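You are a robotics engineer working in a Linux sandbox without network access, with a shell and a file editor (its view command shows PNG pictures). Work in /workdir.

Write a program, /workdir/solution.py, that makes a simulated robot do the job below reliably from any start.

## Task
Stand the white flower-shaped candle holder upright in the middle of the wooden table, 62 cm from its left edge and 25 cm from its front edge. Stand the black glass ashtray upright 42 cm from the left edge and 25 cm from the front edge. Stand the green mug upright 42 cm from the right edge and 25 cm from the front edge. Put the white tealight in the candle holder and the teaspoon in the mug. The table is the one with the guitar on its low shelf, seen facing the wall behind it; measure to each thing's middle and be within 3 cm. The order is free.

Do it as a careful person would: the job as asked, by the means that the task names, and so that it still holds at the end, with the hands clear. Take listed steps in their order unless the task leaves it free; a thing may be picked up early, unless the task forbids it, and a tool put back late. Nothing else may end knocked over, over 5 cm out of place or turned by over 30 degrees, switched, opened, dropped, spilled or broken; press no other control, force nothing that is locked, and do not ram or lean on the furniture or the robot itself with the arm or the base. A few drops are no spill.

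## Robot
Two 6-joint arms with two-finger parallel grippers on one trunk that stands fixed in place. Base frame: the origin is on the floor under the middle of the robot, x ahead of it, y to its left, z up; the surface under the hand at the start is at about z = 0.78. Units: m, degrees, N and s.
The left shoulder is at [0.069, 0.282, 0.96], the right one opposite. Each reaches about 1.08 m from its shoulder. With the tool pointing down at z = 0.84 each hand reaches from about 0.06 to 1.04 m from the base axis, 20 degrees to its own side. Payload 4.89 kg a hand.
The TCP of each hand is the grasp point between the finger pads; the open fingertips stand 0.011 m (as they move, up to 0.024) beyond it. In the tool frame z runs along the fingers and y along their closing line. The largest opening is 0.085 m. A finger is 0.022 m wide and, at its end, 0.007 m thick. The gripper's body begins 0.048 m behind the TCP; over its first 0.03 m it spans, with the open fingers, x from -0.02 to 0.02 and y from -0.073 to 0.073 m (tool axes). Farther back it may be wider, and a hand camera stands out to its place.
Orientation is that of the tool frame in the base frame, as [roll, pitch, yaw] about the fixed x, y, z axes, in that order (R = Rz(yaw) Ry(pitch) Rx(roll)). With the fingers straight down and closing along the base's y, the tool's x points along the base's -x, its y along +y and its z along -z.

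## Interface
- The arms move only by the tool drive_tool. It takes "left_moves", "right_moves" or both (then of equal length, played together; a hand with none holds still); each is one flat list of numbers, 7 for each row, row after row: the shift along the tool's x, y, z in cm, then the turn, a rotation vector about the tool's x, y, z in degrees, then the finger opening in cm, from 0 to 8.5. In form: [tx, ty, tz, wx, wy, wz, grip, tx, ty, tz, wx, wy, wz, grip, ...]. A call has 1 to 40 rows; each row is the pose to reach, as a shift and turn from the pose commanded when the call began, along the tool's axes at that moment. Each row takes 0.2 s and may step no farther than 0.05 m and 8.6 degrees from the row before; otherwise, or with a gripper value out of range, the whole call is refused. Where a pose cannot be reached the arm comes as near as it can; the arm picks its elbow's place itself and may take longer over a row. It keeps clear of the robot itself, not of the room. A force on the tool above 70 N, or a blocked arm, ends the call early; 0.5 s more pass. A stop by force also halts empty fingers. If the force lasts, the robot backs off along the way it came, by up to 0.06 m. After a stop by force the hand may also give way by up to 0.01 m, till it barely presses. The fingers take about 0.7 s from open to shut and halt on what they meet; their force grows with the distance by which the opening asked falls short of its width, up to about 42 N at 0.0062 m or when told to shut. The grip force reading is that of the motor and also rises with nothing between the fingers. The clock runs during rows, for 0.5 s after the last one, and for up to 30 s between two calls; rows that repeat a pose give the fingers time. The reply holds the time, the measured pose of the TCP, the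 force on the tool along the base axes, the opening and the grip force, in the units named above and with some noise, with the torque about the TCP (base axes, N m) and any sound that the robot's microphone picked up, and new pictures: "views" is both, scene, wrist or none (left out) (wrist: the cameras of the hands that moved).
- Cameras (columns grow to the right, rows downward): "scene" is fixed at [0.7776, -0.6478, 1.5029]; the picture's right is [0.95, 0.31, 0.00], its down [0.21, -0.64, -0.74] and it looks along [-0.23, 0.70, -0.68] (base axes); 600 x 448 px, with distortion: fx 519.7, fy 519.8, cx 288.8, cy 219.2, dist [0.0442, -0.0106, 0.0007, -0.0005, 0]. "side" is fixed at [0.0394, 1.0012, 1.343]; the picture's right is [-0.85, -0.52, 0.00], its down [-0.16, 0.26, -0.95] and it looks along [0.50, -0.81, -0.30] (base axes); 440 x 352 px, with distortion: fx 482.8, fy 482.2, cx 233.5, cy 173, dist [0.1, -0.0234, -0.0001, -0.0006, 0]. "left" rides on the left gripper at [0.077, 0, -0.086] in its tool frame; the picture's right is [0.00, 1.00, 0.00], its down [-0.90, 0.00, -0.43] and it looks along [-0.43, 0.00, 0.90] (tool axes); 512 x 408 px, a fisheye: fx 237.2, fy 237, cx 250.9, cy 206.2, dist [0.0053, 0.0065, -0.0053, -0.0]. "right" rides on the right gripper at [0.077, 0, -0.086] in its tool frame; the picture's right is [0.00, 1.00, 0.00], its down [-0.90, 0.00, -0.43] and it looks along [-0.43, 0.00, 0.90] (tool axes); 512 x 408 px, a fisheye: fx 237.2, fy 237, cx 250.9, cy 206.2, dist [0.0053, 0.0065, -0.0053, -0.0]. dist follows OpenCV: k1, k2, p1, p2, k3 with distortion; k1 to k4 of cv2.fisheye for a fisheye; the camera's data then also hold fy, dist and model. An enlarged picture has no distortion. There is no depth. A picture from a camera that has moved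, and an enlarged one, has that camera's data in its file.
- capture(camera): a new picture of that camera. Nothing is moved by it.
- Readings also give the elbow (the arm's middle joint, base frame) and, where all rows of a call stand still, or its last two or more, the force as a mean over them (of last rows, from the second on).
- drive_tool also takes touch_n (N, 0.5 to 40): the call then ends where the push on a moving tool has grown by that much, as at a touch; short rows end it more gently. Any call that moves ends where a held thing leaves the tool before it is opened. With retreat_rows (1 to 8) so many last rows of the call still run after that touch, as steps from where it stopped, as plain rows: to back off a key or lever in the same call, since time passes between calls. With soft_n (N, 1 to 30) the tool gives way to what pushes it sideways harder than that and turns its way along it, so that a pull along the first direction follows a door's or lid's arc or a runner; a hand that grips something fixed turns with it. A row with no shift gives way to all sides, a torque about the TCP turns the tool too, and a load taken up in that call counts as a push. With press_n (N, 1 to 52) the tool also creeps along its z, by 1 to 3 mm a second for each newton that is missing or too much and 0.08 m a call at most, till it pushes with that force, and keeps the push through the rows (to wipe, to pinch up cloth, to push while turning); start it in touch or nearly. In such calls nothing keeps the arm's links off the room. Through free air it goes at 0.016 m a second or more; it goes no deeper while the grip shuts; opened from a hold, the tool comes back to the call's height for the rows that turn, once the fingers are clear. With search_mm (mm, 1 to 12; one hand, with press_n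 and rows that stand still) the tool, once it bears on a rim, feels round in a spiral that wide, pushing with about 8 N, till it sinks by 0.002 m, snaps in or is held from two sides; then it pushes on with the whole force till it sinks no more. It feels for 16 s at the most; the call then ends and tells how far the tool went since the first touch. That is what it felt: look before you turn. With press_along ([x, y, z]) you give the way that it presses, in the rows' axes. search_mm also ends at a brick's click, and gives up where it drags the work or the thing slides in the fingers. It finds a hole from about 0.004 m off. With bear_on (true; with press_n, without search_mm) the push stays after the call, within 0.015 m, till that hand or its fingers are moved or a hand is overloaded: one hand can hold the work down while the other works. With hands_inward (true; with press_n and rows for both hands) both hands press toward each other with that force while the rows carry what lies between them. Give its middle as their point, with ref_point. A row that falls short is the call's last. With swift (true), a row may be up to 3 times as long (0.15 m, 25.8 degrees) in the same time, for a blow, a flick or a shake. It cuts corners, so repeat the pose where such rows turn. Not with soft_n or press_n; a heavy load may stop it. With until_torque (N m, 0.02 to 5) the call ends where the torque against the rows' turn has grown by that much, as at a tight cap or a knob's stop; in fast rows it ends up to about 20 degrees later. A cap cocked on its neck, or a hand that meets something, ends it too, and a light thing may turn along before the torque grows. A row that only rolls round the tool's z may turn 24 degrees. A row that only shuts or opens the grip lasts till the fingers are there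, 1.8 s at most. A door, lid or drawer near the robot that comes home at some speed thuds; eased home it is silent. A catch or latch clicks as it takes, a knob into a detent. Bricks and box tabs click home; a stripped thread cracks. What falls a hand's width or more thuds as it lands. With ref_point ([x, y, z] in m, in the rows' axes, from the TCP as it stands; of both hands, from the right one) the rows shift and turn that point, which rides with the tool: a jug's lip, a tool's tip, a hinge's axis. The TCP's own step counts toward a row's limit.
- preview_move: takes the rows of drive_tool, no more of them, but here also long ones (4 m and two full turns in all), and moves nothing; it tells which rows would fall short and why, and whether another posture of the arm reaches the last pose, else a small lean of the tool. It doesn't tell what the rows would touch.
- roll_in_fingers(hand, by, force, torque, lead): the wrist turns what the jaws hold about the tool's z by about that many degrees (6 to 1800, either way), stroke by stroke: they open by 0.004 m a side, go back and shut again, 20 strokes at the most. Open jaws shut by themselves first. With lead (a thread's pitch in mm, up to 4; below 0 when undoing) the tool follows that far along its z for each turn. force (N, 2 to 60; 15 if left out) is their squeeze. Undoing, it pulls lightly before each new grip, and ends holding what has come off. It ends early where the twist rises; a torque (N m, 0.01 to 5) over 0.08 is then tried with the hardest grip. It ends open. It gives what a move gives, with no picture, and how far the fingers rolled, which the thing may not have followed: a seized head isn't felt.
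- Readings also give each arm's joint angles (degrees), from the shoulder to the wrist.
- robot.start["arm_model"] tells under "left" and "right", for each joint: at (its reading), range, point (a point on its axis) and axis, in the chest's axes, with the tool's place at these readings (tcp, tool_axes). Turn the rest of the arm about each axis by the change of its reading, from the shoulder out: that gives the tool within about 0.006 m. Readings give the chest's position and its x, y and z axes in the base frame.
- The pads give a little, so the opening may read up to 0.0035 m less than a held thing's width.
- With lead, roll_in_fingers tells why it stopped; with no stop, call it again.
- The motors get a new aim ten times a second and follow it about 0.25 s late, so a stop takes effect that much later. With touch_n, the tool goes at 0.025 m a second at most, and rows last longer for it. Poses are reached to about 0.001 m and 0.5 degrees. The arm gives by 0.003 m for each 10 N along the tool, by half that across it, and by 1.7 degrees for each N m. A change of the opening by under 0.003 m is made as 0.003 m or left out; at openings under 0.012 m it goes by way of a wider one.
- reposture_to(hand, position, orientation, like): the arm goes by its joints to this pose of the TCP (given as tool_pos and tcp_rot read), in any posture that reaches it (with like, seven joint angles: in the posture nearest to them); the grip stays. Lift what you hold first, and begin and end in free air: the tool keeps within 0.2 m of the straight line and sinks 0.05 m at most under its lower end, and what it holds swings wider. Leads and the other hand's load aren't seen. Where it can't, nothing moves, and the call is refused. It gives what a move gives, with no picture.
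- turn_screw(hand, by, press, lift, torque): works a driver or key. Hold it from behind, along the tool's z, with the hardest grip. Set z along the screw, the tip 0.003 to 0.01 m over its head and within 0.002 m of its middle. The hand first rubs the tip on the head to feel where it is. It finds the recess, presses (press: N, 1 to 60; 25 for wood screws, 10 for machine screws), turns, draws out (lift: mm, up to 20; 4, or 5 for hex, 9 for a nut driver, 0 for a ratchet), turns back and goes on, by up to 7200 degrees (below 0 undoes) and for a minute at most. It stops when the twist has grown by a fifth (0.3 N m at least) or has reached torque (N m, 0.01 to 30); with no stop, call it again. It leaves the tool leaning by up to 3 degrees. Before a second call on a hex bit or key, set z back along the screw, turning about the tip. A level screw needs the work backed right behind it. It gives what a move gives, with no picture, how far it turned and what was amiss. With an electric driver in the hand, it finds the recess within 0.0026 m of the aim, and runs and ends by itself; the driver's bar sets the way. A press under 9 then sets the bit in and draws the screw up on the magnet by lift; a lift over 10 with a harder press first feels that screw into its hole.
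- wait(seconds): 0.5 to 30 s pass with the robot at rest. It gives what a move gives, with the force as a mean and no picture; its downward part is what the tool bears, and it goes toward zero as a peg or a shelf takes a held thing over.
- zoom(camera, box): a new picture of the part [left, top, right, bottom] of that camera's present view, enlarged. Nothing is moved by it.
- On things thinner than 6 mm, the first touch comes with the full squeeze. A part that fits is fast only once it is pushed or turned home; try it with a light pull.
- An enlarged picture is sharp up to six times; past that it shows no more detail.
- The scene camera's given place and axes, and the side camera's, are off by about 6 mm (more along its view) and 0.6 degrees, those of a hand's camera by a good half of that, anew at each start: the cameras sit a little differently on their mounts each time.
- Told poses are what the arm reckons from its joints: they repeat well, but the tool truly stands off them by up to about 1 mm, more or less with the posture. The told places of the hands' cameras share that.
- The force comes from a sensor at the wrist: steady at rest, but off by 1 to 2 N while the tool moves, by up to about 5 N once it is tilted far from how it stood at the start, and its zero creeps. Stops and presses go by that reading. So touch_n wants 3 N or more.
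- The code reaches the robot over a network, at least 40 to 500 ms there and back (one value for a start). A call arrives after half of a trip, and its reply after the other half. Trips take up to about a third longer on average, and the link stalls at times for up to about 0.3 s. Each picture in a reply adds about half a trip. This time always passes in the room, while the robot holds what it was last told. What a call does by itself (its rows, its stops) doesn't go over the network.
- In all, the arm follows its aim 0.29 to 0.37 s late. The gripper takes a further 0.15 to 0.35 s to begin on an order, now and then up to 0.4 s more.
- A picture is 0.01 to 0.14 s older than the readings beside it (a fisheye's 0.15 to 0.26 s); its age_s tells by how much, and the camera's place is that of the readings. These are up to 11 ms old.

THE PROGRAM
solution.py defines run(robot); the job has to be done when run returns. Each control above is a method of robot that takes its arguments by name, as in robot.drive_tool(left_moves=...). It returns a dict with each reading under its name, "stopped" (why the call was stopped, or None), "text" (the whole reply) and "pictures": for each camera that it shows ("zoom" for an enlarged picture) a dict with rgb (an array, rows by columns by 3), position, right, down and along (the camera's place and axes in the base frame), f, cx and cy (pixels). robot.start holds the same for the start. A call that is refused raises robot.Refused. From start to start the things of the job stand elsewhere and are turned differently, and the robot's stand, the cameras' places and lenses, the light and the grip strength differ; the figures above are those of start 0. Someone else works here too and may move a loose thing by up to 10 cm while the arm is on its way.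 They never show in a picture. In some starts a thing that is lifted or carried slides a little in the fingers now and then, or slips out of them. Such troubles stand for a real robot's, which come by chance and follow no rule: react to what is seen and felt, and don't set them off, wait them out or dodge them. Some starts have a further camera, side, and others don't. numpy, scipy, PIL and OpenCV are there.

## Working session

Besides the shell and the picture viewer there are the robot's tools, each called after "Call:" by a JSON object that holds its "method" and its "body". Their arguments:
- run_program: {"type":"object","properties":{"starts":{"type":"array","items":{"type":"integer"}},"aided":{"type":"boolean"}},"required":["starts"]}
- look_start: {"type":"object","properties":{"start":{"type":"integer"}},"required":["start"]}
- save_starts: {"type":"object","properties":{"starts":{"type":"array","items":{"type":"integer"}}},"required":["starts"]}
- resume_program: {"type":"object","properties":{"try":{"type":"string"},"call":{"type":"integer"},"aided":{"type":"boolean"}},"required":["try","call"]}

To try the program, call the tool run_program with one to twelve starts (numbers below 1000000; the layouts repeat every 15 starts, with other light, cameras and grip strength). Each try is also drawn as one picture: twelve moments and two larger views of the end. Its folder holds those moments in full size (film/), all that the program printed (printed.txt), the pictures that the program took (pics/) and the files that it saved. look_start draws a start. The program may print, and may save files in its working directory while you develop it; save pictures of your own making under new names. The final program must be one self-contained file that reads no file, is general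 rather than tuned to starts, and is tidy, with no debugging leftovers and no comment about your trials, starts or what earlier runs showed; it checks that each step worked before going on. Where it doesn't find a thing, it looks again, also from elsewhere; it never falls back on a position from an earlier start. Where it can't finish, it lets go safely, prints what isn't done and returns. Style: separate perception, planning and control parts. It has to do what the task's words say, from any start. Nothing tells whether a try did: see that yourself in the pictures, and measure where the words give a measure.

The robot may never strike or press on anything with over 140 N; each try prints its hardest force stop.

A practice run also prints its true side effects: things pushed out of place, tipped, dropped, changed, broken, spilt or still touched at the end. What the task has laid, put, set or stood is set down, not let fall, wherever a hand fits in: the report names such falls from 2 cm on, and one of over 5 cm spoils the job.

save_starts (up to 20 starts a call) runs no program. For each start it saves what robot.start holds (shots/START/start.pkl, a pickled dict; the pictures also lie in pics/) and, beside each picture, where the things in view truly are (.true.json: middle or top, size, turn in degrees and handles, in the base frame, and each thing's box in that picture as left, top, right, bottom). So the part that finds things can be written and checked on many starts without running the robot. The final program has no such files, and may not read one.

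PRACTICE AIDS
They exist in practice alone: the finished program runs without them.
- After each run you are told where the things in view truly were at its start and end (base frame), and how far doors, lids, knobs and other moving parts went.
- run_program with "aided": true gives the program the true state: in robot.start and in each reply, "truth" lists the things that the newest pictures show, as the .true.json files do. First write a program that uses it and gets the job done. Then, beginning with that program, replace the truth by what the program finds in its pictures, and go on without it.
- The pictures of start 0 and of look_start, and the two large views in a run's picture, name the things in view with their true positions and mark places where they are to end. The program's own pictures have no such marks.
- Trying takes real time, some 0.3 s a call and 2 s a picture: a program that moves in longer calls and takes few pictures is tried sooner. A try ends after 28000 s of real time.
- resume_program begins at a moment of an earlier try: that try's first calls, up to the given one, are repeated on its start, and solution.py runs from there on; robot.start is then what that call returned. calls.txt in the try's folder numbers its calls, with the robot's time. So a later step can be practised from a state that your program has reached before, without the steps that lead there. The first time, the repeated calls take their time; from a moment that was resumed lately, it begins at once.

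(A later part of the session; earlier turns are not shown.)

```bash
cd /workdir && ls && wc -l src/*.py dev/*.py && cat src/a_head.py
```

```text
dev
mont.py
pics
runs
shots
showlog.py
solution.py
src
start0
summ.py
v
  142 src/a_head.py
  272 src/b_see.py
  616 src/c_plan.py
  233 src/d_ctl.py
    7 dev/calls.py
   26 dev/e1.py
   22 dev/e2.py
   12 dev/e3.py
   21 dev/e4.py
   27 dev/e5.py
   32 dev/e6.py
   32 dev/e7.py
   22 dev/env.py
   66 dev/lib0.py
   12 dev/lib1.py
   13 dev/logs.py
   77 dev/stub.py
   20 dev/t1.py
   18 dev/t2.py
   24 dev/t3.py
   18 dev/tclose.py
   32 dev/tplan.py
 1744 total
"""Lay out the guitar table: candle holder, ashtray and mug on their marks,
the tealight in the holder and the teaspoon in the mug.

The program works in rounds: look over the table with both hand cameras, choose
one move, carry it out, and look again, until the pictures show the job done.

Units are metres, degrees and newtons, in the robot's base frame.  A hand pose
is the vector [x, y, z, yaw, lean_x, lean_y]: the hand points straight down,
is turned by yaw about the vertical, and is then tipped so that its fingers
point toward (lean_x, lean_y) by as many degrees as that vector is long.
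"""
from copy import copy
from dataclasses import dataclass, field, replace

import cv2
import numpy as np
from scipy import ndimage
from scipy.spatial.transform import Rotation

# ============================================================================
# The job and its things
# ============================================================================

HOLDER, ASHTRAY, MUG = "candle holder", "ashtray", "mug"
TEALIGHT, SPOON = "tealight", "teaspoon"
SIDES = ("left", "right")

# Where each vessel belongs: (side edge, distance from it, distance from the front edge).
MARKS = {HOLDER: ("left", 0.62, 0.25), ASHTRAY: ("left", 0.42, 0.25), MUG: ("right", 0.42, 0.25)}
VESSEL_OF = {TEALIGHT: HOLDER, SPOON: MUG}
ORDER = (HOLDER, ASHTRAY, MUG, TEALIGHT, SPOON)
GOOD_ENOUGH = 0.014         # a vessel this near its mark is left alone
TOLERANCE = 0.03            # what the job allows

TABLE_Z = 0.78
RADIUS = {HOLDER: 0.050, ASHTRAY: 0.050, MUG: 0.039, TEALIGHT: 0.019, SPOON: 0.070}
HEIGHT = {HOLDER: 0.050, ASHTRAY: 0.045, MUG: 0.095, TEALIGHT: 0.015, SPOON: 0.014}
MUG_HANDLE_REACH = 0.077    # from the mug's axis to the end of its handle
MUG_FLOOR = 0.007
SPOON_GRIP = 0.038          # from the spoon's middle back to where it is taken

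UP = np.array([0.0, 0.0, 1.0])


class Setback(Exception):
    """A step did not go as planned; the table has to be looked at anew."""


def unit(angle):
    """Horizontal unit vector(s) at an angle."""
    angle = np.radians(angle)
    return np.stack([np.cos(angle), np.sin(angle)], axis=-1)


def bearing(vector):
    vector = np.asarray(vector)
    return np.degrees(np.arctan2(vector[..., 1], vector[..., 0]))


def wrap(angle):
    return (angle + 180.0) % 360.0 - 180.0


def length(vector):
    return np.linalg.norm(vector, axis=-1)


def turned(points, angle):
    """Plane points turned about the origin."""
    points, (cos, sin) = np.asarray(points), np.moveaxis(unit(angle), -1, 0)
    return np.stack([cos * points[..., 0] - sin * points[..., 1],
                     sin * points[..., 0] + cos * points[..., 1]], axis=-1)


def at_height(points, z):
    points = np.asarray(points, float)
    return np.concatenate([points, np.broadcast_to(z, points.shape[:-1])[..., None]], axis=-1)


@dataclass
class Thing:
    name: str
    xy: np.ndarray
    heading: float = 0.0    # the way the mug's handle or the spoon's bowl points
    inside: bool = False    # it lies in its vessel

    @property
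    def place(self):
        return np.array([*self.xy, self.heading])

    @property
    def middle(self):
        """For the mug: halfway between its axis and the middle of its outline with the handle."""
        beyond = (MUG_HANDLE_REACH - RADIUS[MUG]) / 4 if self.name == MUG else 0.0
        return self.xy + beyond * unit(self.heading)


@dataclass
class Table:
    """The table top.  Its own axes run away from the front edge and to the left."""
    yaw: float
    front: float
    back: float
    right: float
    left: float

    def to_base(self, points):
        return turned(points, self.yaw)

    def to_own(self, points):
        return turned(points, -self.yaw)

    def margin(self, points):
        """How far inside the edges the points lie."""
        depth, across = np.moveaxis(self.to_own(points), -1, 0)
        return np.minimum(np.minimum(depth - self.front, self.back - depth),
                          np.minimum(across - self.right, self.left - across))

    def mark(self, name):
        edge, sideways, depth = MARKS[name]
        across = self.left - sideways if edge == "left" else self.right + sideways
        return self.to_base([self.front + depth, across])

    def grid(self, spacing, margin):
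        depth = np.arange(self.front + margin, self.back - margin, spacing)
        across = np.arange(self.right + margin, self.left - margin, spacing)
        return self.to_base(np.stack(np.meshgrid(depth, across), axis=-1).reshape(-1, 2))


@dataclass
class World:
    table: Table
    things: dict = field(default_factory=dict)
    clutter: np.ndarray = field(default_factory=lambda: np.zeros((0, 4)))   # x, y, top, radius

    def without(self, *names):
        """The world as it would be with these things gone; the holder takes its tealight along."""
        if HOLDER in names and TEALIGHT in self.things and self.things[TEALIGHT].inside:
            names += (TEALIGHT,)
        return replace(self, things={name: thing for name, thing in self.things.items() if name not in names})
```

```bash
cd /workdir && cat src/b_see.py
```

```text
# ============================================================================
# Perception
# ============================================================================
# A colour is three logarithms: green over red, blue over red, and brightness.
# A thing is found by laying its outline over a picture and comparing the colours
# just inside and just outside it, which holds up under shadow, glare and tinted light.

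WHITER = np.array([3.2, 2.8, 2.0])
GREENER = np.array([5.0, 0.0, 0.0])
DARKER = np.array([0.0, 0.0, -2.2])

# Outer walls as (radius, height) from the foot up.
PROFILES = {MUG: [(0.037, 0.002), (0.039, 0.094)],
            ASHTRAY: [(0.044, 0.002), (0.049, 0.012), (0.050, 0.041)],
            HOLDER: [(0.024, 0.0), (0.050, 0.050)],
            TEALIGHT: [(0.019, 0.0), (0.019, 0.015)]}
LEAST_MATCH = {MUG: 0.5, ASHTRAY: 0.5, HOLDER: 0.5, TEALIGHT: 0.6, SPOON: 0.4}


def lattice(*axes):
    return np.stack(np.meshgrid(*axes), axis=-1).reshape(-1, len(axes))


def ring(radius, height, count=32):
    return at_height(radius * unit(np.arange(count) * 360.0 / count), height)


def stood(points, places):
    """A thing's own points in the room, for each of some places (x, y, heading)."""
    places = np.asarray(places, float)[..., None, :]
    return at_height(turned(points[:, :2], places[..., 2]) + places[..., :2], points[:, 2] + TABLE_Z)


def mean_of_seen(values):
    """The mean along the last axis; it is marked down where much is hidden (NaN)."""
    seen = np.isfinite(values).sum(axis=-1)
    return np.nansum(values, axis=-1) / np.maximum(seen, 0.7 * values.shape[-1])


class View:
    """A hand camera's picture, read as colours at points in the room."""

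    def __init__(self, picture, pose, opening, mount_error):
        self.picture, self.pose, self.opening = picture, pose, opening
        self.position = picture["position"] + tool_axes(pose) @ mount_error
        self.axes = np.array([picture["right"], picture["down"], picture["along"]])
        self.is_fisheye = picture.get("model") == "fisheye"
        smooth = cv2.GaussianBlur(picture["rgb"].astype(np.float32), (0, 0), 0.6 if self.is_fisheye else 1.2)
        red, green, blue = np.moveaxis(np.log(smooth + 8), -1, 0)
        self.colours = np.dstack([green - red, blue - red, green])
        if self.is_fisheye:
            rows, columns = np.indices(green.shape)
            self.colours[np.hypot(columns - picture["cx"], rows - picture["cy"]) > 0.48 * green.shape[1]] = np.nan

    def from_tool(self, points):
        return self.pose[:3] + points @ tool_axes(self.pose).T

    def blank_hand(self):
        half, tip = self.opening / 2, fingertip_reach(self.opening)
        for side in (-1, 1):
            across = side * np.array([half - 0.001, half + 0.014])
            self.blank(self.from_tool(lattice([-0.012, 0.012], across, [tip - 0.05, tip + 0.002])))
        self.blank(self.from_tool(lattice([-0.04, 0.016], [-0.075, 0.0, 0.075], [-0.085, tip - 0.046])))

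    def pixels(self, points):
        picture = self.picture
        x, y, z = np.moveaxis((points - self.position) @ self.axes.T, -1, 0)
        if self.is_fisheye:
            off_axis = np.hypot(x, y) + 1e-9
            angle = np.arctan2(off_axis, z)
            scale = angle * np.polyval([*picture["dist"][::-1], 1.0], angle ** 2) / off_axis
        else:
            scale = 1 / np.maximum(z, 0.01)
        return np.stack([picture["f"] * x * scale + picture["cx"],
                         picture.get("fy", picture["f"]) * y * scale + picture["cy"]], axis=-1)

    def pixel_size(self, point):
        return length(point - self.position) / self.picture["f"]

    def colour_at(self, points):
        """NaN where the camera does not see a point."""
        pixels = self.pixels(points).astype(np.float32).reshape(-1, points.shape[-2], 2)
        colours = cv2.remap(self.colours, pixels, None, cv2.INTER_LINEAR, borderValue=(np.nan,) * 3)
        return colours.reshape(*points.shape[:-1], 3)

    def blank(self, points):
        """Leave the part of the picture that a convex body covers out of further searches."""
        hull = cv2.convexHull(np.round(self.pixels(points)).astype(np.int32))
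        cv2.fillConvexPoly(self.colours, hull, (np.nan,) * 3)

    def without(self, things):
        """A copy in which these things are blanked."""
        view = copy(self)
        view.colours = self.colours.copy()
        for thing in things:
            if thing.name in PROFILES and not thing.inside:
                body = np.vstack([ring(radius + 0.002, height) for radius, height in PROFILES[thing.name]])
                view.blank(stood(body, thing.place))
            if thing.name == MUG:
                view.blank(stood(MUG_HANDLE * [1.05, 1.5, 1], thing.place))
        return view


@dataclass
class Outline:
    """Points on a thing's edge, with the outward directions there, in the thing's own frame."""
    points: np.ndarray
    normals: np.ndarray
    cue: np.ndarray = None      # how its colour differs from what lies around it
    turn_step: float = 0.0      # degrees in which its heading is searched; none for a round one

    def pairs(self, width):
        return np.vstack([self.points - width * self.normals, self.points + width * self.normals])

    def steps(self, view, pairs):
        inside, outside = np.split(view.colour_at(pairs), 2, axis=-2)
        return inside - outside

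    def match(self, view, pairs):
        """From 0 for no such edge to 1 for a clear one all round."""
        return mean_of_seen(np.tanh(self.steps(view, pairs) @ self.cue))


def circle_outline(radius, height, cue, count=32):
    return Outline(ring(radius, height, count), ring(1.0, 0.0, count), cue)


def petal_outline():
    """The holder's rim: eight petals."""
    angles = np.arange(48) * 7.5 + 3.75
    petals = 0.031 * unit(np.round(angles / 45) * 45)
    normals = unit(np.round(angles / 45) * 45 + 2.7 * (angles - np.round(angles / 45) * 45))
    return Outline(at_height(petals + 0.019 * normals, HEIGHT[HOLDER]), at_height(normals, 0.0), WHITER, 1.5)


def silhouette(name, camera, cue):
    """The outline of a round upright vessel, seen from a point in its own frame."""
    body = np.vstack([ring(radius, height, 72) for radius, height in PROFILES[name]])
    ray = body.mean(axis=0) - camera
    ray = ray / length(ray)
    sideways = np.cross(ray, [0.6, 0.8, 0.0])
    sideways = sideways / length(sideways)
    normals = unit(np.arange(40) * 9.0) @ np.array([sideways, np.cross(ray, sideways)])
    sights = (body - camera) / ((body - camera) @ ray)[:, None]
    return Outline(body[np.argmax(sights @ normals.T, axis=0)], normals, cue)


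class SpoonOutline(Outline):
    """Polished steel mirrors the room, so any colour but that of its surroundings counts."""
    BOWL, HANDLE = 20, 14       # points round the bowl, and along each side of the handle
    BOWL_MIDDLE = 0.048

    def __init__(self):
        around = unit(np.linspace(-150, 150, self.BOWL))
        bowl = at_height(around * [0.022, 0.014] + [self.BOWL_MIDDLE, 0.0], 0.008)
        bowl_normals = around / [0.022, 0.014]
        along = np.linspace(-0.062, 0.018, self.HANDLE)
        arch = np.interp(along, [-0.07, -0.03, -0.005, 0.012, 0.026], [0.002, 0.009, 0.013, 0.012, 0.007])
        self.spine = np.column_stack([along, 0 * along, arch])
        half_width = np.interp(along, [-0.055, 0.015], [0.0045, 0.002])[:, None]
        left = np.tile([0.0, 1.0, 0.0], (self.HANDLE, 1))
        super().__init__(np.vstack([bowl, self.spine + half_width * left, self.spine - half_width * left]),
                         np.vstack([at_height(bowl_normals / length(bowl_normals)[:, None], 0.0), left, -left]),
                         turn_step=0.8)

    def pairs(self, width):
        pairs = super().pairs(width)
        pairs[self.BOWL:len(self.points)] = np.tile(self.spine, (2, 1))
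        return pairs

    @staticmethod
    def strangeness(steps):
        green, blue, bright = np.moveaxis(steps, -1, 0)
        return np.tanh(5.0 * green + 0.6 * np.abs(blue) + 1.6 * np.abs(bright))

    def match(self, view, pairs):
        bowl, left, right = np.split(self.strangeness(self.steps(view, pairs)),
                                     [self.BOWL, self.BOWL + self.HANDLE], axis=-1)
        parts = np.array([mean_of_seen(bowl), mean_of_seen(np.minimum(left, right))])
        return (parts.min(axis=0) + parts.mean(axis=0)) / 2


MUG_HANDLE = np.array([(out, side, height) for side in (-0.004, 0.004) for out, height in
                       [(0.047, 0.078), (0.06, 0.077), (0.07, 0.066), (0.072, 0.05), (0.064, 0.033), (0.05, 0.024)]])
SPOON_OUTLINE = SpoonOutline()
ROUGH_OUTLINES = {MUG: circle_outline(0.043, 0.06, GREENER, 16), ASHTRAY: circle_outline(0.052, 0.03, DARKER, 16),
                  HOLDER: circle_outline(0.047, 0.05, WHITER, 16), TEALIGHT: circle_outline(0.019, 0.015, WHITER, 12),
                  SPOON: circle_outline(0.019, 0.008, GREENER + DARKER / 3, 12)}


def outline_of(name, view, xy):
    if name in (MUG, ASHTRAY):
        return silhouette(name, view.position - at_height(xy, TABLE_Z), ROUGH_OUTLINES[name].cue)
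    if name == TEALIGHT:
        return circle_outline(RADIUS[TEALIGHT], HEIGHT[TEALIGHT], WHITER)
    return petal_outline() if name == HOLDER else SPOON_OUTLINE


def fit_outline(view, outline, start, steps, pose=stood):
    """Move an outline from start, in ever finer steps, to where it fits the picture best.

    steps gives each coordinate's step for a millimetre; pose turns coordinates into points in the room."""
    best = np.asarray(start, float)
    finest = max(0.0008, 1.1 * view.pixel_size(pose(outline.points, best).mean(axis=0)))
    moves = lattice(*[np.arange(-2, 3) * step if step else [0.0] for step in steps])
    for millimetres in (5.0, 2.5, 1.2, 0.6):
        trials = best + millimetres * moves
        matches = outline.match(view, pose(outline.pairs(max(finest, 0.001 * millimetres)), trials))
        weights = np.exp((matches - matches.max()) * 80)
        best = trials[matches.argmax()] if millimetres > 1 else weights @ trials / weights.sum()
    return best, float(outline.match(view, pose(outline.pairs(1.5 * finest), best)))


def mount_error(view):
    """By how much the camera sits off its told place, judged by where it sees its own open fingers."""
    half, tip = view.opening / 2, fingertip_reach(view.opening)
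    edges = [((0.011, half + 0.001, tip), (0.011, half + 0.006, tip), (0.6, 0.0, 0.8)),
             ((0.009, half, tip), (-0.009, half, tip), (0.0, -0.9, 0.45)),
             ((-0.011, half, tip - 0.003), (-0.011, half, tip - 0.03), (-0.45, -0.9, 0.0)),
             ((0.011, half + 0.007, tip - 0.002), (0.011, half + 0.007, tip - 0.008), (0.45, 0.9, 0.0))]
    points = np.vstack([np.linspace(start, end, 6) for start, end, _ in edges])
    normals = np.repeat([normal for _, _, normal in edges], 6, axis=0)
    mirror = [1, -1, 1]
    fingers = Outline(np.vstack([points, points * mirror]), np.vstack([normals, normals * mirror]), DARKER / 2)
    shift, match = fit_outline(view, fingers, np.zeros(3), [0.001] * 3,
                               lambda points, shifts: view.from_tool(points + shifts[..., None, :]))
    return -shift, match


def likely_spots(view, name, spots, count):
    """The few spots at which something of a thing's size and colour shows."""
    rough = ROUGH_OUTLINES[name]
    matches = rough.match(view, stood(rough.pairs(0.011 if name in MARKS else 0.008), at_height(spots, 0.0)))
    chosen = []
    while len(chosen) < count and matches.max() > 0.2:
        chosen.append(spots[matches.argmax()])
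        matches = np.where(length(spots - chosen[-1]) < 0.025, 0.0, matches)
    return chosen


def is_green(view, points):
    green, blue, _ = np.moveaxis(view.colour_at(points), -1, 0)
    return (green > -0.05) & (green - blue > 0.25)


def mug_heading(view, xy):
    """Which way the handle points, and how much of it shows."""
    places = at_height(np.tile(xy, (72, 1)), np.arange(72) * 5.0)
    rest = view.without([])
    rest.blank(stood(np.vstack([ring(0.042, 0.0), ring(0.042, HEIGHT[MUG])]), [*xy, 0.0]))
    shown = ndimage.uniform_filter1d(is_green(rest, stood(MUG_HANDLE, places)).mean(axis=-1), 3, mode="wrap")
    return wrap(places[shown.argmax(), 2]), shown.max()


def fit_thing(view, name, spot):
    """The thing that fits best near a likely spot, and how well."""
    outline = outline_of(name, view, spot)
    if name == SPOON:
        bowls = lattice(spot[0] + np.arange(-2, 3) * 0.004, spot[1] + np.arange(-2, 3) * 0.004, np.arange(0, 360, 4.0))
        trials = at_height(bowls[:, :2] - outline.BOWL_MIDDLE * unit(bowls[:, 2]), bowls[:, 2])
    else:
        trials = lattice(spot[0] + np.arange(-4, 5) * 0.005, spot[1] + np.arange(-4, 5) * 0.005,
                         [0.0, 15.0, 30.0] if name == HOLDER else [0.0])
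    start = trials[outline.match(view, stood(outline.pairs(0.005), trials)).argmax()]
    outline = outline_of(name, view, start[:2])
    place, match = fit_outline(view, outline, start, [0.001, 0.001, outline.turn_step])
    return Thing(name, place[:2], wrap(place[2])), match


def search(view, name, spots):
    """Sightings (thing, match) of a thing at some of the spots."""
    return [fit_thing(view, name, spot) for spot in likely_spots(view, name, spots, 6 if name == SPOON else 3)]
```

```bash
cd /workdir && cat src/c_plan.py
```

```text
# ============================================================================
# Planning
# ============================================================================

CARRY_HEIGHT = 0.025        # between a carried thing and the table
HOVER_HEIGHT = 0.14         # of the grasp point over the table, for a close look
TRAVEL_HEIGHT = 0.22
LEAST_GAP = 0.006           # between the robot and anything it is not to touch
EASY_GAP = 0.03
FULL_OPENING = 0.085
POINTING_DOWN = np.diag([-1.0, 1.0, -1.0])


def lean_rotation(lean):
    lean = np.asarray(lean, float)
    axis = np.stack([lean[..., 1], -lean[..., 0], np.zeros(lean.shape[:-1])], axis=-1)
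    matrix = Rotation.from_rotvec(axis.reshape(-1, 3), degrees=True).as_matrix()
    return matrix.reshape(*lean.shape[:-1], 3, 3)


def tool_axes(poses):
    """Rotation matrices of hand poses."""
    poses = np.asarray(poses, float)
    yaw = Rotation.from_euler("z", poses[..., 3].reshape(-1, 1), degrees=True).as_matrix()
    return lean_rotation(poses[..., 4:]) @ yaw.reshape(*poses.shape[:-1], 3, 3) @ POINTING_DOWN


def shifted(poses, offset):
    return np.asarray(poses, float) + np.concatenate([offset, np.zeros_like(offset)], axis=-1)


def raised_to(pose, height):
    """The pose lifted to at least a height over the table."""
    return shifted(pose, UP * max(0.0, TABLE_Z + height - pose[2]))


def placed(grip, foot, turn=0.0):
    """Hand pose(s) for a grip on a thing that stands at foot, turned about its axis."""
    grip, foot, turn = np.asarray(grip, float), np.asarray(foot, float), np.asarray(turn, float)
    position = foot + at_height(turned(grip[..., :2], turn), grip[..., 2])
    yaw = np.broadcast_to(grip[..., 3] + turn, position.shape[:-1])
    lean = np.broadcast_to(turned(grip[..., 4:], turn), (*position.shape[:-1], 2))
    return np.concatenate([position, yaw[..., None], lean], axis=-1)


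def in_steps(poses, step=0.02, turn=5.0):
    """The straight path through the poses, without the first, in even steps."""
    path = []
    for start, end in zip(poses[:-1], poses[1:]):
        change = np.asarray(end) - start
        angle = abs(change[3]) + length(change[4:])
        count = max(1, int(np.ceil(max(length(change[:3]) / step, angle / turn) - 1e-6)))
        path.extend(start + change * (i / count) for i in range(1, count + 1))


def fingertip_reach(opening):
    """How far the fingertips stand beyond the grasp point."""
    return np.interp(opening, [0.0, 0.03, 0.05, 0.07, 0.085], [0.024, 0.023, 0.021, 0.0165, 0.011])


def hand_balls(opening):
    """Balls (x, y, z, radius in the tool frame) that cover the hand."""
    half = opening / 2
    finger = [(half + 0.003, fingertip_reach(opening) - 0.011, 0.011), (half + 0.006, -0.010, 0.013),
              (0.6 * half + 0.025, -0.040, 0.020), (0.045, -0.070, 0.023)]
    balls = [(0.0, sign * y, z, radius) for y, z, radius in finger for sign in (-1, 1)]
    balls += [(0.0, 0.0, -0.075, 0.030), (0.081, 0.0, -0.098, 0.024), (-0.045, 0.0, -0.100, 0.024)]
    balls += [(0.0, 0.0, z, 0.043) for z in (-0.115, -0.16, -0.20, -0.245, -0.29)]
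    return np.array(balls)


class Arm:
    """Where one arm can put its hand, and where its links are then."""

    LEAST_BEND, MOST_BEND = 16.0, 152.0     # of the elbow
    LEAST_WRIST_ANGLE = 25.0                # between the tool and the elbow's axis
    MOST_ROLL = 166.0
    LINK_RADIUS = 0.045

    def __init__(self, side, start):
        model = start["arm_model"][side]
        points, axes = np.array(model["point"]), np.array(model["axis"])

        def apart(a, b, axis):
            return length(np.cross(a - b, axis))

        self.side = side
        self.shoulder = start["chest position"] + np.array(start["chest axes"]).T @ points[0]
        self.upper = apart(points[3], points[1], axes[1])
        self.fore = apart(points[4], points[3], axes[1])
        self.offset = (points[5] - points[0]) @ axes[1]
        self.wrist = apart(points[6], points[5], axes[6])
        self.tool = apart(np.array(model["tcp"]), points[5], axes[5])
        self.rest = np.array([self.shoulder[0] + 0.36, 0.95 * self.shoulder[1], TABLE_Z + 0.38, 0, 0, 0])

    def span(self, bend):
        cos = np.cos(np.radians(bend))
        return np.sqrt(self.upper ** 2 + self.fore ** 2 + 2 * self.upper * self.fore * cos)

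    def posture(self, poses):
        """The joints' places and the critical angles for hand poses."""
        poses = np.asarray(poses, float)
        along = tool_axes(poses)[..., 2]
        centre = poses[..., :3] - self.tool * along
        outward = centre[..., :2] - self.shoulder[:2]
        pan = bearing(outward) - np.degrees(np.arcsin(np.clip(self.offset / length(outward), -1, 1)))
        radial, elbow_axis = at_height(unit(pan), 0.0), at_height(unit(pan + 90), 0.0)
        wrist_axis = np.cross(along, elbow_axis)
        wrist_sine = length(wrist_axis)
        wrist_axis = wrist_axis / wrist_sine[..., None]
        knuckle = centre - self.wrist * wrist_axis
        forearm_end = knuckle - self.offset * elbow_axis
        upright_axis = np.einsum("...ji,...j->...i", lean_rotation(poses[..., 4:]), wrist_axis)
        roll = poses[..., 3] - pan - wrap(bearing(upright_axis) - pan)
        return dict(centre=centre, knuckle=knuckle, forearm_end=forearm_end, radial=radial,
                    elbow_axis=elbow_axis, wrist_axis=wrist_axis, wrist_sine=wrist_sine, roll=roll,
                    span=length(forearm_end - self.shoulder))

    def spare_reach(self, poses):
        """How much farther the arm could stretch; negative where a pose is out of its range."""
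        posture = self.posture(poses)
        in_range = ((posture["span"] > self.span(self.MOST_BEND))
                    & (posture["wrist_sine"] > np.sin(np.radians(self.LEAST_WRIST_ANGLE)))
                    & (np.abs(posture["roll"]) < self.MOST_ROLL))
        return np.where(in_range, self.span(self.LEAST_BEND) - posture["span"], -1.0)

    def unwound(self, poses):
        """The same poses with the yaw counted as the wrist's last joint does."""
        poses = np.array(poses, float)
        roll = self.posture(poses)["roll"]
        poses[..., 3] += wrap(roll) - roll
        return poses

    def pose_of(self, position, axes):
        along = axes[:, 2]
        lean = along[:2] / np.sinc(np.arccos(np.clip(-along[2], -1, 1)) / np.pi) * 180 / np.pi
        upright = lean_rotation(lean).T @ axes @ POINTING_DOWN
        return self.unwound([*position, bearing(upright[:2, 0]), *lean])

    def drawn_in(self, poses):
        """The poses, each moved toward the shoulder until the arm reaches it."""
        poses = np.array(poses, float)
        for _ in range(4):
            posture = self.posture(poses)
            excess = np.maximum(posture["span"] - self.span(self.LEAST_BEND) + 0.001, 0.0)
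            poses[..., :3] -= 1.05 * excess[..., None] * posture["radial"]
        return poses

    def body(self, poses, opening):
        """Upright posts (x, y, underside, radius) that cover the hand and the forearm."""
        poses, posture = np.asarray(poses, float), self.posture(poses)
        end, knuckle, span = posture["forearm_end"], posture["knuckle"], posture["span"][..., None]
        line = (end - self.shoulder) / span
        near = (span ** 2 + self.upper ** 2 - self.fore ** 2) / (2 * span)
        elbow = (self.shoulder + near * line + np.sqrt(np.maximum(self.upper ** 2 - near ** 2, 0))
                 * np.cross(line, posture["elbow_axis"]))
        links = [knuckle + share * posture["wrist_axis"] * self.wrist for share in (-0.3, 0.2, 0.6)]
        links += [knuckle + share * (end - knuckle) for share in (0.5, 1.0, 1.3)]
        links += [end + share * (elbow - end) for share in (0.15, 0.3, 0.45, 0.6)]
        balls = hand_balls(opening)
        hand = poses[..., None, :3] + np.einsum("...ij,kj->...ki", tool_axes(poses), balls[:, :3])
        centres = np.concatenate([hand, np.stack(links, axis=-2)], axis=-2)
        radii = np.concatenate([balls[:, 3], np.full(len(links), self.LINK_RADIUS)])
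        return at_height(centres - radii[:, None] * UP, radii)


def posts_of(thing):
    """Upright posts (x, y, top, radius) that cover a thing."""
    top, way = TABLE_Z + HEIGHT[thing.name], unit(thing.heading)
    if thing.name == SPOON and thing.inside:
        return [(*(thing.xy - way * out), TABLE_Z + 0.13, 0.012) for out in (0.025, 0.045, 0.06)]
    if thing.name == SPOON:
        shape = [(-0.06, 0.01), (-0.04, 0.01), (-0.02, 0.01), (0.0, 0.01), (0.02, 0.01), (0.048, 0.022)]
        return [(*(thing.xy + way * out), top, radius) for out, radius in shape]
    if thing.inside:
        top += HEIGHT[VESSEL_OF[thing.name]]
    posts = [(*thing.xy, top, RADIUS[thing.name])]
    if thing.name == MUG:
        posts += [(*(thing.xy + way * out), top, 0.012) for out in (0.048, MUG_HANDLE_REACH - 0.012)]
    return posts


class Surroundings:
    """What a working arm has to keep off: things, clutter, table, walls and the resting hand."""

    def __init__(self, world, resting_arm):
        self.table, self.clutter = world.table, world.clutter
        posts = [post for thing in world.things.values() for post in posts_of(thing)]
        self.posts = np.array(posts + [(*resting_arm.rest[:2], 2.0, 0.09)])

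    @staticmethod
    def spacing(body, posts):
        """Sideways and upward room between each part of a body and each post."""
        body = body[..., None, :]
        sideways = np.hypot(body[..., 0] - posts[:, 0], body[..., 1] - posts[:, 1])
        return sideways - body[..., 3] - posts[:, 3], body[..., 2] - posts[:, 2]

    def gap_to(self, body, posts):
        return np.maximum(*self.spacing(body, posts)).min(axis=(-1, -2), initial=1.0)

    def wall_gap(self, body):
        """Walls stand behind the table and beyond its right end."""
        depth, across = np.moveaxis(self.table.to_own(body[..., :2]), -1, 0)
        room = np.minimum(self.table.back - depth, across - self.table.right)
        return (room - body[..., 3]).min(axis=-1)

    def table_gap(self, body):
        """Room between the table top and the arm's links; the hand itself has to come close."""
        room = np.maximum(body[..., 2] - TABLE_Z, -self.table.margin(body[..., :2]) - body[..., 3])
        return np.where(body[..., 3] == Arm.LINK_RADIUS, room, 1.0).min(axis=-1)

    def gap(self, body):
        return np.min([self.gap_to(body, self.posts), self.wall_gap(body), self.table_gap(body)], axis=0)

    def crowding(self, body):
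        """A cost that grows as the body nears things or clutter, endless where it would touch."""
        gap, clutter_gap = self.gap(body), self.gap_to(body, self.clutter)
        cost = np.maximum(1 - gap / EASY_GAP, 0) ** 2 * 3 + np.clip(1 - clutter_gap / 0.015, 0, 2) * 2
        return np.where(gap < LEAST_GAP, np.inf, cost)

    def lift_needed(self, body, room):
        """How far the body has to rise to pass over what is near it."""
        sideways, upward = self.spacing(body, np.vstack([self.posts, self.clutter]))
        return np.where(sideways < room, 0.018 - upward, 0.0).max(axis=(-1, -2), initial=0.0)


@dataclass
class Grips:
    """The ways to take one thing: hand poses counted from the middle of its underside."""
    poses: np.ndarray
    costs: np.ndarray
    opening: float          # of the fingers on the way in and out
    width: tuple            # the range of the opening when they hold it
    run_up: float           # length of the last straight stretch along the fingers


def wall_grips(thing, radius, depth, width):
    """One finger inside the vessel and one outside."""
    poses, costs = [], []
    for way in np.arange(0, 360, 15.0):
        if thing.name == MUG and abs(wrap(way - thing.heading)) < 55:
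            continue
        for side in (-90, 90):
            for slant in (0, -20, 20):
                lean = slant * unit(way + 90)
                position = at_height(radius * unit(way) - np.radians(lean) * 0.010,
                                     HEIGHT[thing.name] - depth)
                poses.append([*position, way + side, *lean])
                costs.append(abs(slant) / 10)
    return Grips(np.array(poses), np.array(costs), 0.036, width, 0.05)


def holder_grips():
    """The holder's rim is wider than the hand opens, so it is taken aslant by its narrower body."""
    poses = [[*(-0.006 * unit(way)), 0.027, way + 180, *(57 * unit(way))] for way in np.arange(0, 360, 7.5)]
    return Grips(np.array(poses), np.zeros(len(poses)), FULL_OPENING, (0.069, 0.081), 0.075)


def fingertip_pose(spot, yaw, lean, width, room):
    """The pose in which fingers shut on a width end over a spot, with some room under them."""
    axes = tool_axes([0, 0, 0, yaw, *lean])
    corner = 0.011 * abs(axes[2, 0]) + (width / 2 + 0.007) * abs(axes[2, 1])
    return [*(at_height(spot, room + corner) - axes[:, 2] * fingertip_reach(width)), yaw, *lean]


def tealight_grips():
    options = [(yaw, slant) for yaw in np.arange(0, 360, 15.0) for slant in (0, -12, 12, -24, 24)]
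    poses = [fingertip_pose([0, 0], yaw, slant * unit(yaw), 0.038, 0.003) for yaw, slant in options]
    costs = [abs(slant) / 8 for _, slant in options]
    return Grips(np.array(poses), np.array(costs), 0.060, (0.033, 0.042), 0.05)


def spoon_grips(thing):
    """Across the handle, with the bowl on the camera's side of the hand."""
    options = [(0, 0)] + [(slant, way) for slant in (10, 20) for way in range(0, 360, 30)]
    spot = -SPOON_GRIP * unit(thing.heading)
    poses = [fingertip_pose(spot, thing.heading + 180, slant * unit(way), 0.008, 0.0012)
             for slant, way in options]
    costs = [slant / 5 * (1 + abs(unit(way - thing.heading)[1])) for slant, way in options]
    return Grips(np.array(poses), np.array(costs), 0.028, (0.003, 0.013), 0.05)


def grips_for(thing):
    if thing.name == MUG:
        return wall_grips(thing, 0.037, 0.008, (0.002, 0.011))
    if thing.name == ASHTRAY:
        return wall_grips(thing, 0.043, 0.002, (0.008, 0.020))
    if thing.name == HOLDER:
        return holder_grips()
    return tealight_grips() if thing.name == TEALIGHT else spoon_grips(thing)


def backed_off(poses, distance):
    """The poses drawn back along the fingers."""
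    return shifted(poses, -distance * tool_axes(poses)[..., 2])


def hover_over(arm, poses, run_up):
    """Where the hand takes a close look before it goes in."""
    poses = backed_off(poses, run_up)
    poses[..., 2] = np.maximum(poses[..., 2] + 0.02, TABLE_Z + HOVER_HEIGHT)
    return arm.drawn_in(poses)


def access_cost(arm, poses, grips, around):
    """The cost of getting the hand to poses and away again; endless where it cannot."""
    near, hover = backed_off(poses, grips.run_up), hover_over(arm, poses, grips.run_up)
    stages = np.stack([poses, shifted(poses, UP * CARRY_HEIGHT), near, (near + hover) / 2, hover])
    spare = arm.spare_reach(stages)
    roll = np.abs(arm.posture(poses)["roll"])
    cost = around.crowding(arm.body(stages, grips.opening)).max(axis=0)
< truncated lines 313-319 >
...ng it to a spot on the table or into its vessel."""
    thing: Thing
    arm: Arm
    grips: Grips
    grip: np.ndarray        # the chosen hand pose, counted from the thing
    target: np.ndarray
    turn: float             # by which the thing is turned on the way
    into: str = None
    cost: float = 0.0
    path: np.ndarray = None     # of the hand, from over the pick to over the waiting spot

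    @property
    def pick_pose(self):
        return placed(self.grip, at_height(self.thing.xy, TABLE_Z))

    @property
    def place_pose(self):
        return placed(self.grip, at_height(self.target, TABLE_Z + HEIGHT.get(self.into, 0.0)), self.turn)

    @property
    def yaw(self):
        """Of the hand at the end of the move."""
        return self.grip[3] + self.turn

    @property
    def waiting_spot(self):
        """Where the carry ends: over the target, or beside a vessel so that the camera sees it."""
        if self.into == HOLDER:
            return self.target + 0.05 * unit(self.yaw)
        if self.into == MUG:
            side = unit(self.yaw + 90)
            return self.target + 0.095 * side * (1 if (self.thing.xy - self.target) @ side > 0 else -1)
        return self.target

    def aim(self, world):
        """The point that the thing's middle is to come to."""
        return world.things[self.into].xy if self.into else self.outcome(world).things[self.thing.name].middle

    def outcome(self, world):
        thing = Thing(self.thing.name, self.target, self.thing.heading + self.turn, bool(self.into))
        return replace(world, things={**world.things, thing.name: thing})


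@dataclass
class SpoonHold:
    """Where the spoon's tip is in the tool frame, and the way from its handle to its tip."""
    tip: np.ndarray
    way: np.ndarray

    @classmethod
    def of(cls, move):
        axes, way = tool_axes(move.grip), at_height(unit(move.thing.heading), 0.0)
        tip = axes.T @ (way * RADIUS[SPOON] + UP * 0.009 - move.grip[:3]) * [1, 0, 1]
        way = axes.T @ way * [1, 0, 1]
        return cls(tip, way / length(way))

    def level(self, pose):
        """The tip's place and the spoon's steepness with the hand at a pose."""
        axes = tool_axes(pose)
        return pose[:3] + axes @ self.tip, np.degrees(np.arcsin(-(axes @ self.way)[2]))

    def pose(self, tip, yaw, steepness):
        """The hand pose that puts the tip at a point, the spoon pointing down at a steepness."""
        slant = steepness - np.degrees(np.arctan2(self.way[2], self.way[0]))
        pose = np.array([0, 0, 0, yaw, *(slant * unit(yaw))])
        return shifted(pose, tip - tool_axes(pose) @ self.tip)


def spoon_dip(hold, mug_xy, yaw):
    """Hand poses with the spoon over the mug, just inside it, and leaning on its floor."""
    way, rim = unit(yaw), TABLE_Z + HEIGHT[MUG]
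    return np.array([hold.pose(at_height(mug_xy, rim + 0.02), yaw, 72),
                     hold.pose(at_height(mug_xy - 0.004 * way, rim - 0.035), yaw, 72),
                     hold.pose(at_height(mug_xy - 0.017 * way, TABLE_Z + MUG_FLOOR), yaw, 70)])


def spoon_swing(hold, start, mug_xy, yaw):
    """Hand poses that turn the spoon bowl down while its tip goes straight to above the mug."""
    (tip, steepness), (end_tip, end_steepness) = hold.level(start), hold.level(spoon_dip(hold, mug_xy, yaw)[0])
    return np.array([hold.pose(tip + share * (end_tip - tip), yaw, steepness + share * (end_steepness - steepness))
                     for share in np.linspace(0, 1, 19)[1:]])


class Planner:
    MOVES_TRIED = 12

    def __init__(self, arms):
        self.arms = arms

    def other(self, arm):
        return self.arms["right" if arm.side == "left" else "left"]

    def surroundings(self, world, arm, *handled):
        return Surroundings(world.without(*handled), self.other(arm))

    # ---- what is still to do ------------------------------------------------

    @staticmethod
    def miss(world, name):
        return length(world.things[name].middle - world.table.mark(name))

    def is_done(self, world, name, allowance=GOOD_ENOUGH):
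        if name not in world.things:
            return False
        return world.things[name].inside if name in VESSEL_OF else self.miss(world, name) < allowance

    def ready(self, world):
        """The things that are not done and wait for no other."""
        return [name for name in ORDER if name in world.things and not self.is_done(world, name)
                and (name in MARKS or self.is_done(world, VESSEL_OF[name]))]

    def next_move(self, world):
        """The next move toward the goal, or None."""
        return self.best_order(world, {})[1] or self.helping_move(world)

    def best_order(self, world, known):
        """The cost of the cheapest order that gets the most things done, and its first move."""
        waiting = frozenset(name for name in ORDER if not self.is_done(world, name))
        if waiting not in known:
            best = (100.0 * len(waiting), None)
            for name in self.ready(world):
                move = self.final_move(world, name)
                if move:
                    cost = move.cost + self.best_order(move.outcome(world), known)[0]
                    best = (cost, move) if cost < best[0] - 0.1 else best
            known[waiting] = best
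        return known[waiting]

    def final_move(self, world, name):
        if name in VESSEL_OF:
            return self.best_move(world, name, world.things[VESSEL_OF[name]].xy, VESSEL_OF[name])
        return self.best_move(world, name, world.table.mark(name))

    def helping_move(self, world):
        """Set a thing aside that is in the way, or bring one to where it can be handled."""
        for name in self.ready(world):
            in_the_way = [other for other in reversed(ORDER)
                          if other in world.things and other not in (name, VESSEL_OF.get(name))
                          and not world.things[other].inside and self.final_move(world.without(other), name)]
            for other in [name] + in_the_way:
                move = self.parking_move(world, other, name)
                if move:
                    return move
        return None

    def parking_move(self, world, name, for_name):
        """Bring a thing to the nearest free spot with which for_name can be finished."""
        thing, table = world.things[name], world.table
        spots = table.grid(0.06, RADIUS[name] + 0.04)
        for vessel in [vessel for vessel in MARKS if vessel != name]:
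            spots = spots[length(spots - table.mark(vessel)) > RADIUS[name] + 0.075]
        for spot in spots[np.argsort(length(spots - thing.xy))][:60]:
            parked = replace(world, things={**world.things, name: replace(thing, xy=spot)})
            move = self.final_move(parked, for_name) and self.best_move(world, name, spot)
            if move and self.final_move(move.outcome(world), for_name):
                return move
        return None

    # ---- one move -------------------------------------------------------------

    def pick_options(self, world, thing, arm):
        """The ways in which an arm can take the thing where it stands."""
        grips, foot = grips_for(thing), at_height(thing.xy, TABLE_Z)
        poses = arm.unwound(placed(grips.poses, foot))
        around = self.surroundings(world, arm, thing.name)
        costs = access_cost(arm, poses, grips, around) + grips.costs
        return [Move(thing, arm, grips, shifted(pose, -foot), thing.xy, 0.0, cost=cost)
                for pose, cost in zip(poses, costs) if np.isfinite(cost)]

    def best_move(self, world, name, target, into=None):
        picks = [pick for arm in self.arms.values()
                 for pick in self.pick_options(world, world.things[name], arm)]
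        return self.completed(world, picks, target, into)

    def revised(self, world, move, hand_pose):
        """The same move for the world as now seen, with a grip that suits the hand's present pose."""
        picks = self.pick_options(world, world.things[move.thing.name], move.arm)
        for pick in picks:
            pick.cost += np.abs(pick.grip[3:] - hand_pose[3:]).sum() / 20
        return self.completed(world, picks, move.aim(world), move.into)

    def rerouted(self, world, move):
        """The rest of a move whose thing is held at its waiting spot, for the world as now seen."""
        held = replace(move.thing, xy=move.waiting_spot, heading=move.thing.heading + move.turn)
        pick = replace(move, thing=held, grip=placed(move.grip, np.zeros(3), move.turn), cost=0.0)
        return self.completed(world, [pick], move.aim(world), move.into)

    def completed(self, world, picks, target, into):
        """The cheapest whole move that begins with one of the picks, or None."""
        moves = []
        for pick in sorted(picks, key=lambda move: move.cost):
            if len(moves) >= self.MOVES_TRIED and pick.cost >= moves[self.MOVES_TRIED - 1].cost:
                break
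            moves += sorted(self.place_options(world, pick, target, into), key=lambda move: move.cost)[:4]
            moves.sort(key=lambda move: move.cost)
        best = None
        for move in moves[:self.MOVES_TRIED]:
            if best and move.cost > best.cost - 0.2:
                break
            path, strain = self.carry_path(world, move)
            if path is not None and (not best or move.cost + strain < best.cost):
                best = replace(move, path=path, cost=move.cost + strain)
        return best

    def place_options(self, world, pick, target, into):
        """The pick completed by each turn with which the thing can be put at the target."""
        thing, arm = pick.thing, pick.arm
        turns = np.arange(-300, 301, 15.0) if into == MUG else np.arange(-120, 121, 15.0)
        targets = np.tile(target, (len(turns), 1))
        if into == MUG:
            costs = np.array([self.dip_cost(world, pick, pick.grip[3] + turn) for turn in turns])
        else:
            around = self.surroundings(world, arm, thing.name, into)
            ends = [replace(thing, xy=target, heading=thing.heading + turn) for turn in turns]
            targets = np.array([2 * target - end.middle for end in ends])
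            feet = at_height(targets, TABLE_Z + (HEIGHT[into] if into else 0.0))
            costs = access_cost(arm, placed(pick.grip, feet, turns), pick.grips, around)
            if not into:
                costs = costs + around.crowding(self.load_posts(thing, feet, turns))
        costs = costs + pick.cost + np.abs(turns) / 150
        return [replace(pick, target=end, turn=turn, into=into, cost=cost)
                for end, turn, cost in zip(targets, turns, costs) if np.isfinite(cost)]

    def dip_cost(self, world, pick, yaw):
        arm = pick.arm
        poses = spoon_dip(SpoonHold.of(pick), world.things[MUG].xy, yaw)
        poses = np.vstack([poses, backed_off(poses[-1], 0.05)])
        if arm.spare_reach(poses).min() < 0:
            return np.inf
        body = arm.body(poses, pick.grips.opening)
        around = self.surroundings(world, arm, SPOON, MUG)
        handle = np.array(posts_of(world.things[MUG])[1:])
        if around.gap_to(body, handle).min() < LEAST_GAP:
            return np.inf
        return around.crowding(body).max() + 2 * (1 - arm.posture(poses[0])["wrist_sine"])

    @staticmethod
    def load_posts(thing, feet, turns):
        """Posts (x, y, underside, radius) that cover a thing with its foot at several places."""
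        posts = np.array(posts_of(replace(thing, xy=np.zeros(2))))
        xy = feet[:, None, :2] + turned(posts[None, :, :2], turns[:, None])
        return at_height(at_height(xy, feet[:, None, 2]), posts[:, 3])

    # ---- paths ----------------------------------------------------------------

    def carry_path(self, world, move):
        """Hand poses that take the thing low over the table and round obstacles, and their cost."""
        start, end = move.thing.xy, move.waiting_spot
        vias = np.vstack([(start + end) / 2, world.table.grid(0.055, 0.05)])
        detours = 3 * (length(vias - start) + length(vias - end) - length(end - start))
        around = self.surroundings(world, move.arm, move.thing.name)
        best_path, best_cost = None, np.inf
        for index in np.argsort(detours)[:80]:
            if detours[index] >= best_cost - 0.02:
                break
            path, strain = self.path_through([start, vias[index], end], move, around)
            if detours[index] + strain < best_cost:
                best_path, best_cost = path, detours[index] + strain
        return best_path, best_cost

    def path_through(self, corners, move, around):
        """The carry through corner points, and a cost for how high obstacles force it."""
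        legs = np.concatenate([[0.0], np.cumsum(length(np.diff(corners, axis=0)) + 1e-6)])
        count = int(np.ceil(max(legs[-1] / 0.012, abs(move.turn) / 3.5, 2)))
        done = np.linspace(0, legs[-1], count + 1)
        xy = np.stack([np.interp(done, legs, axis) for axis in np.transpose(corners)], axis=-1)
        height = np.full(count + 1, CARRY_HEIGHT)
        if move.into:
            height = np.maximum(height, HEIGHT[move.into] + 0.02 - np.maximum(legs[-1] - done - 0.05, 0))
        feet, turns = at_height(xy, TABLE_Z + height), move.turn * done / legs[-1]
        poses = placed(move.grip, feet, turns)
        body = np.concatenate([move.arm.body(poses, move.grips.width[1]),
                               self.load_posts(move.thing, feet, turns)], axis=-2)
        room = np.minimum(LEAST_GAP / 2 + np.minimum(done, legs[-1] - done) / 4, 0.02)
        needed = around.lift_needed(body, room[:, None, None])
        steps_away = np.abs(np.arange(count + 1)[:, None] - np.arange(count + 1))
        lift = (needed - 0.012 * np.maximum(steps_away - 1, 0)).max(axis=1)
        poses[:, 2] += lift
        if lift.max() > 0.12 or move.arm.spare_reach(poses).min() < 0 or around.wall_gap(body).min() < 0:
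            return None, np.inf
        return poses, 30 * lift.max() + 150 * lift.mean() * legs[-1]

    @staticmethod
    def travel_path(arm, start, end):
        """An empty hand's way from one pose to another, well above everything on the table."""
        corners = [start, raised_to(start, TRAVEL_HEIGHT), raised_to(end, TRAVEL_HEIGHT), end]
        corners = [corners[0]] + [b for a, b in zip(corners, corners[1:]) if length(b - a) > 1e-6]
        return arm.drawn_in(in_steps(corners, 0.04, 7.5)) if len(corners) > 1 else np.array([end])

    @staticmethod
    def lookout(table, arm, station=(0.09, 0.27)):
        """The pose from which an arm's camera looks over its half of the table."""
        depth, sideways = station
        across = (table.left + table.right) / 2 + (sideways if arm.side == "left" else -sideways)
        xy = table.to_base([table.front + depth, across])
        return arm.drawn_in([*xy, TABLE_Z + 0.40, table.yaw, *(12 * unit(table.yaw))])
```

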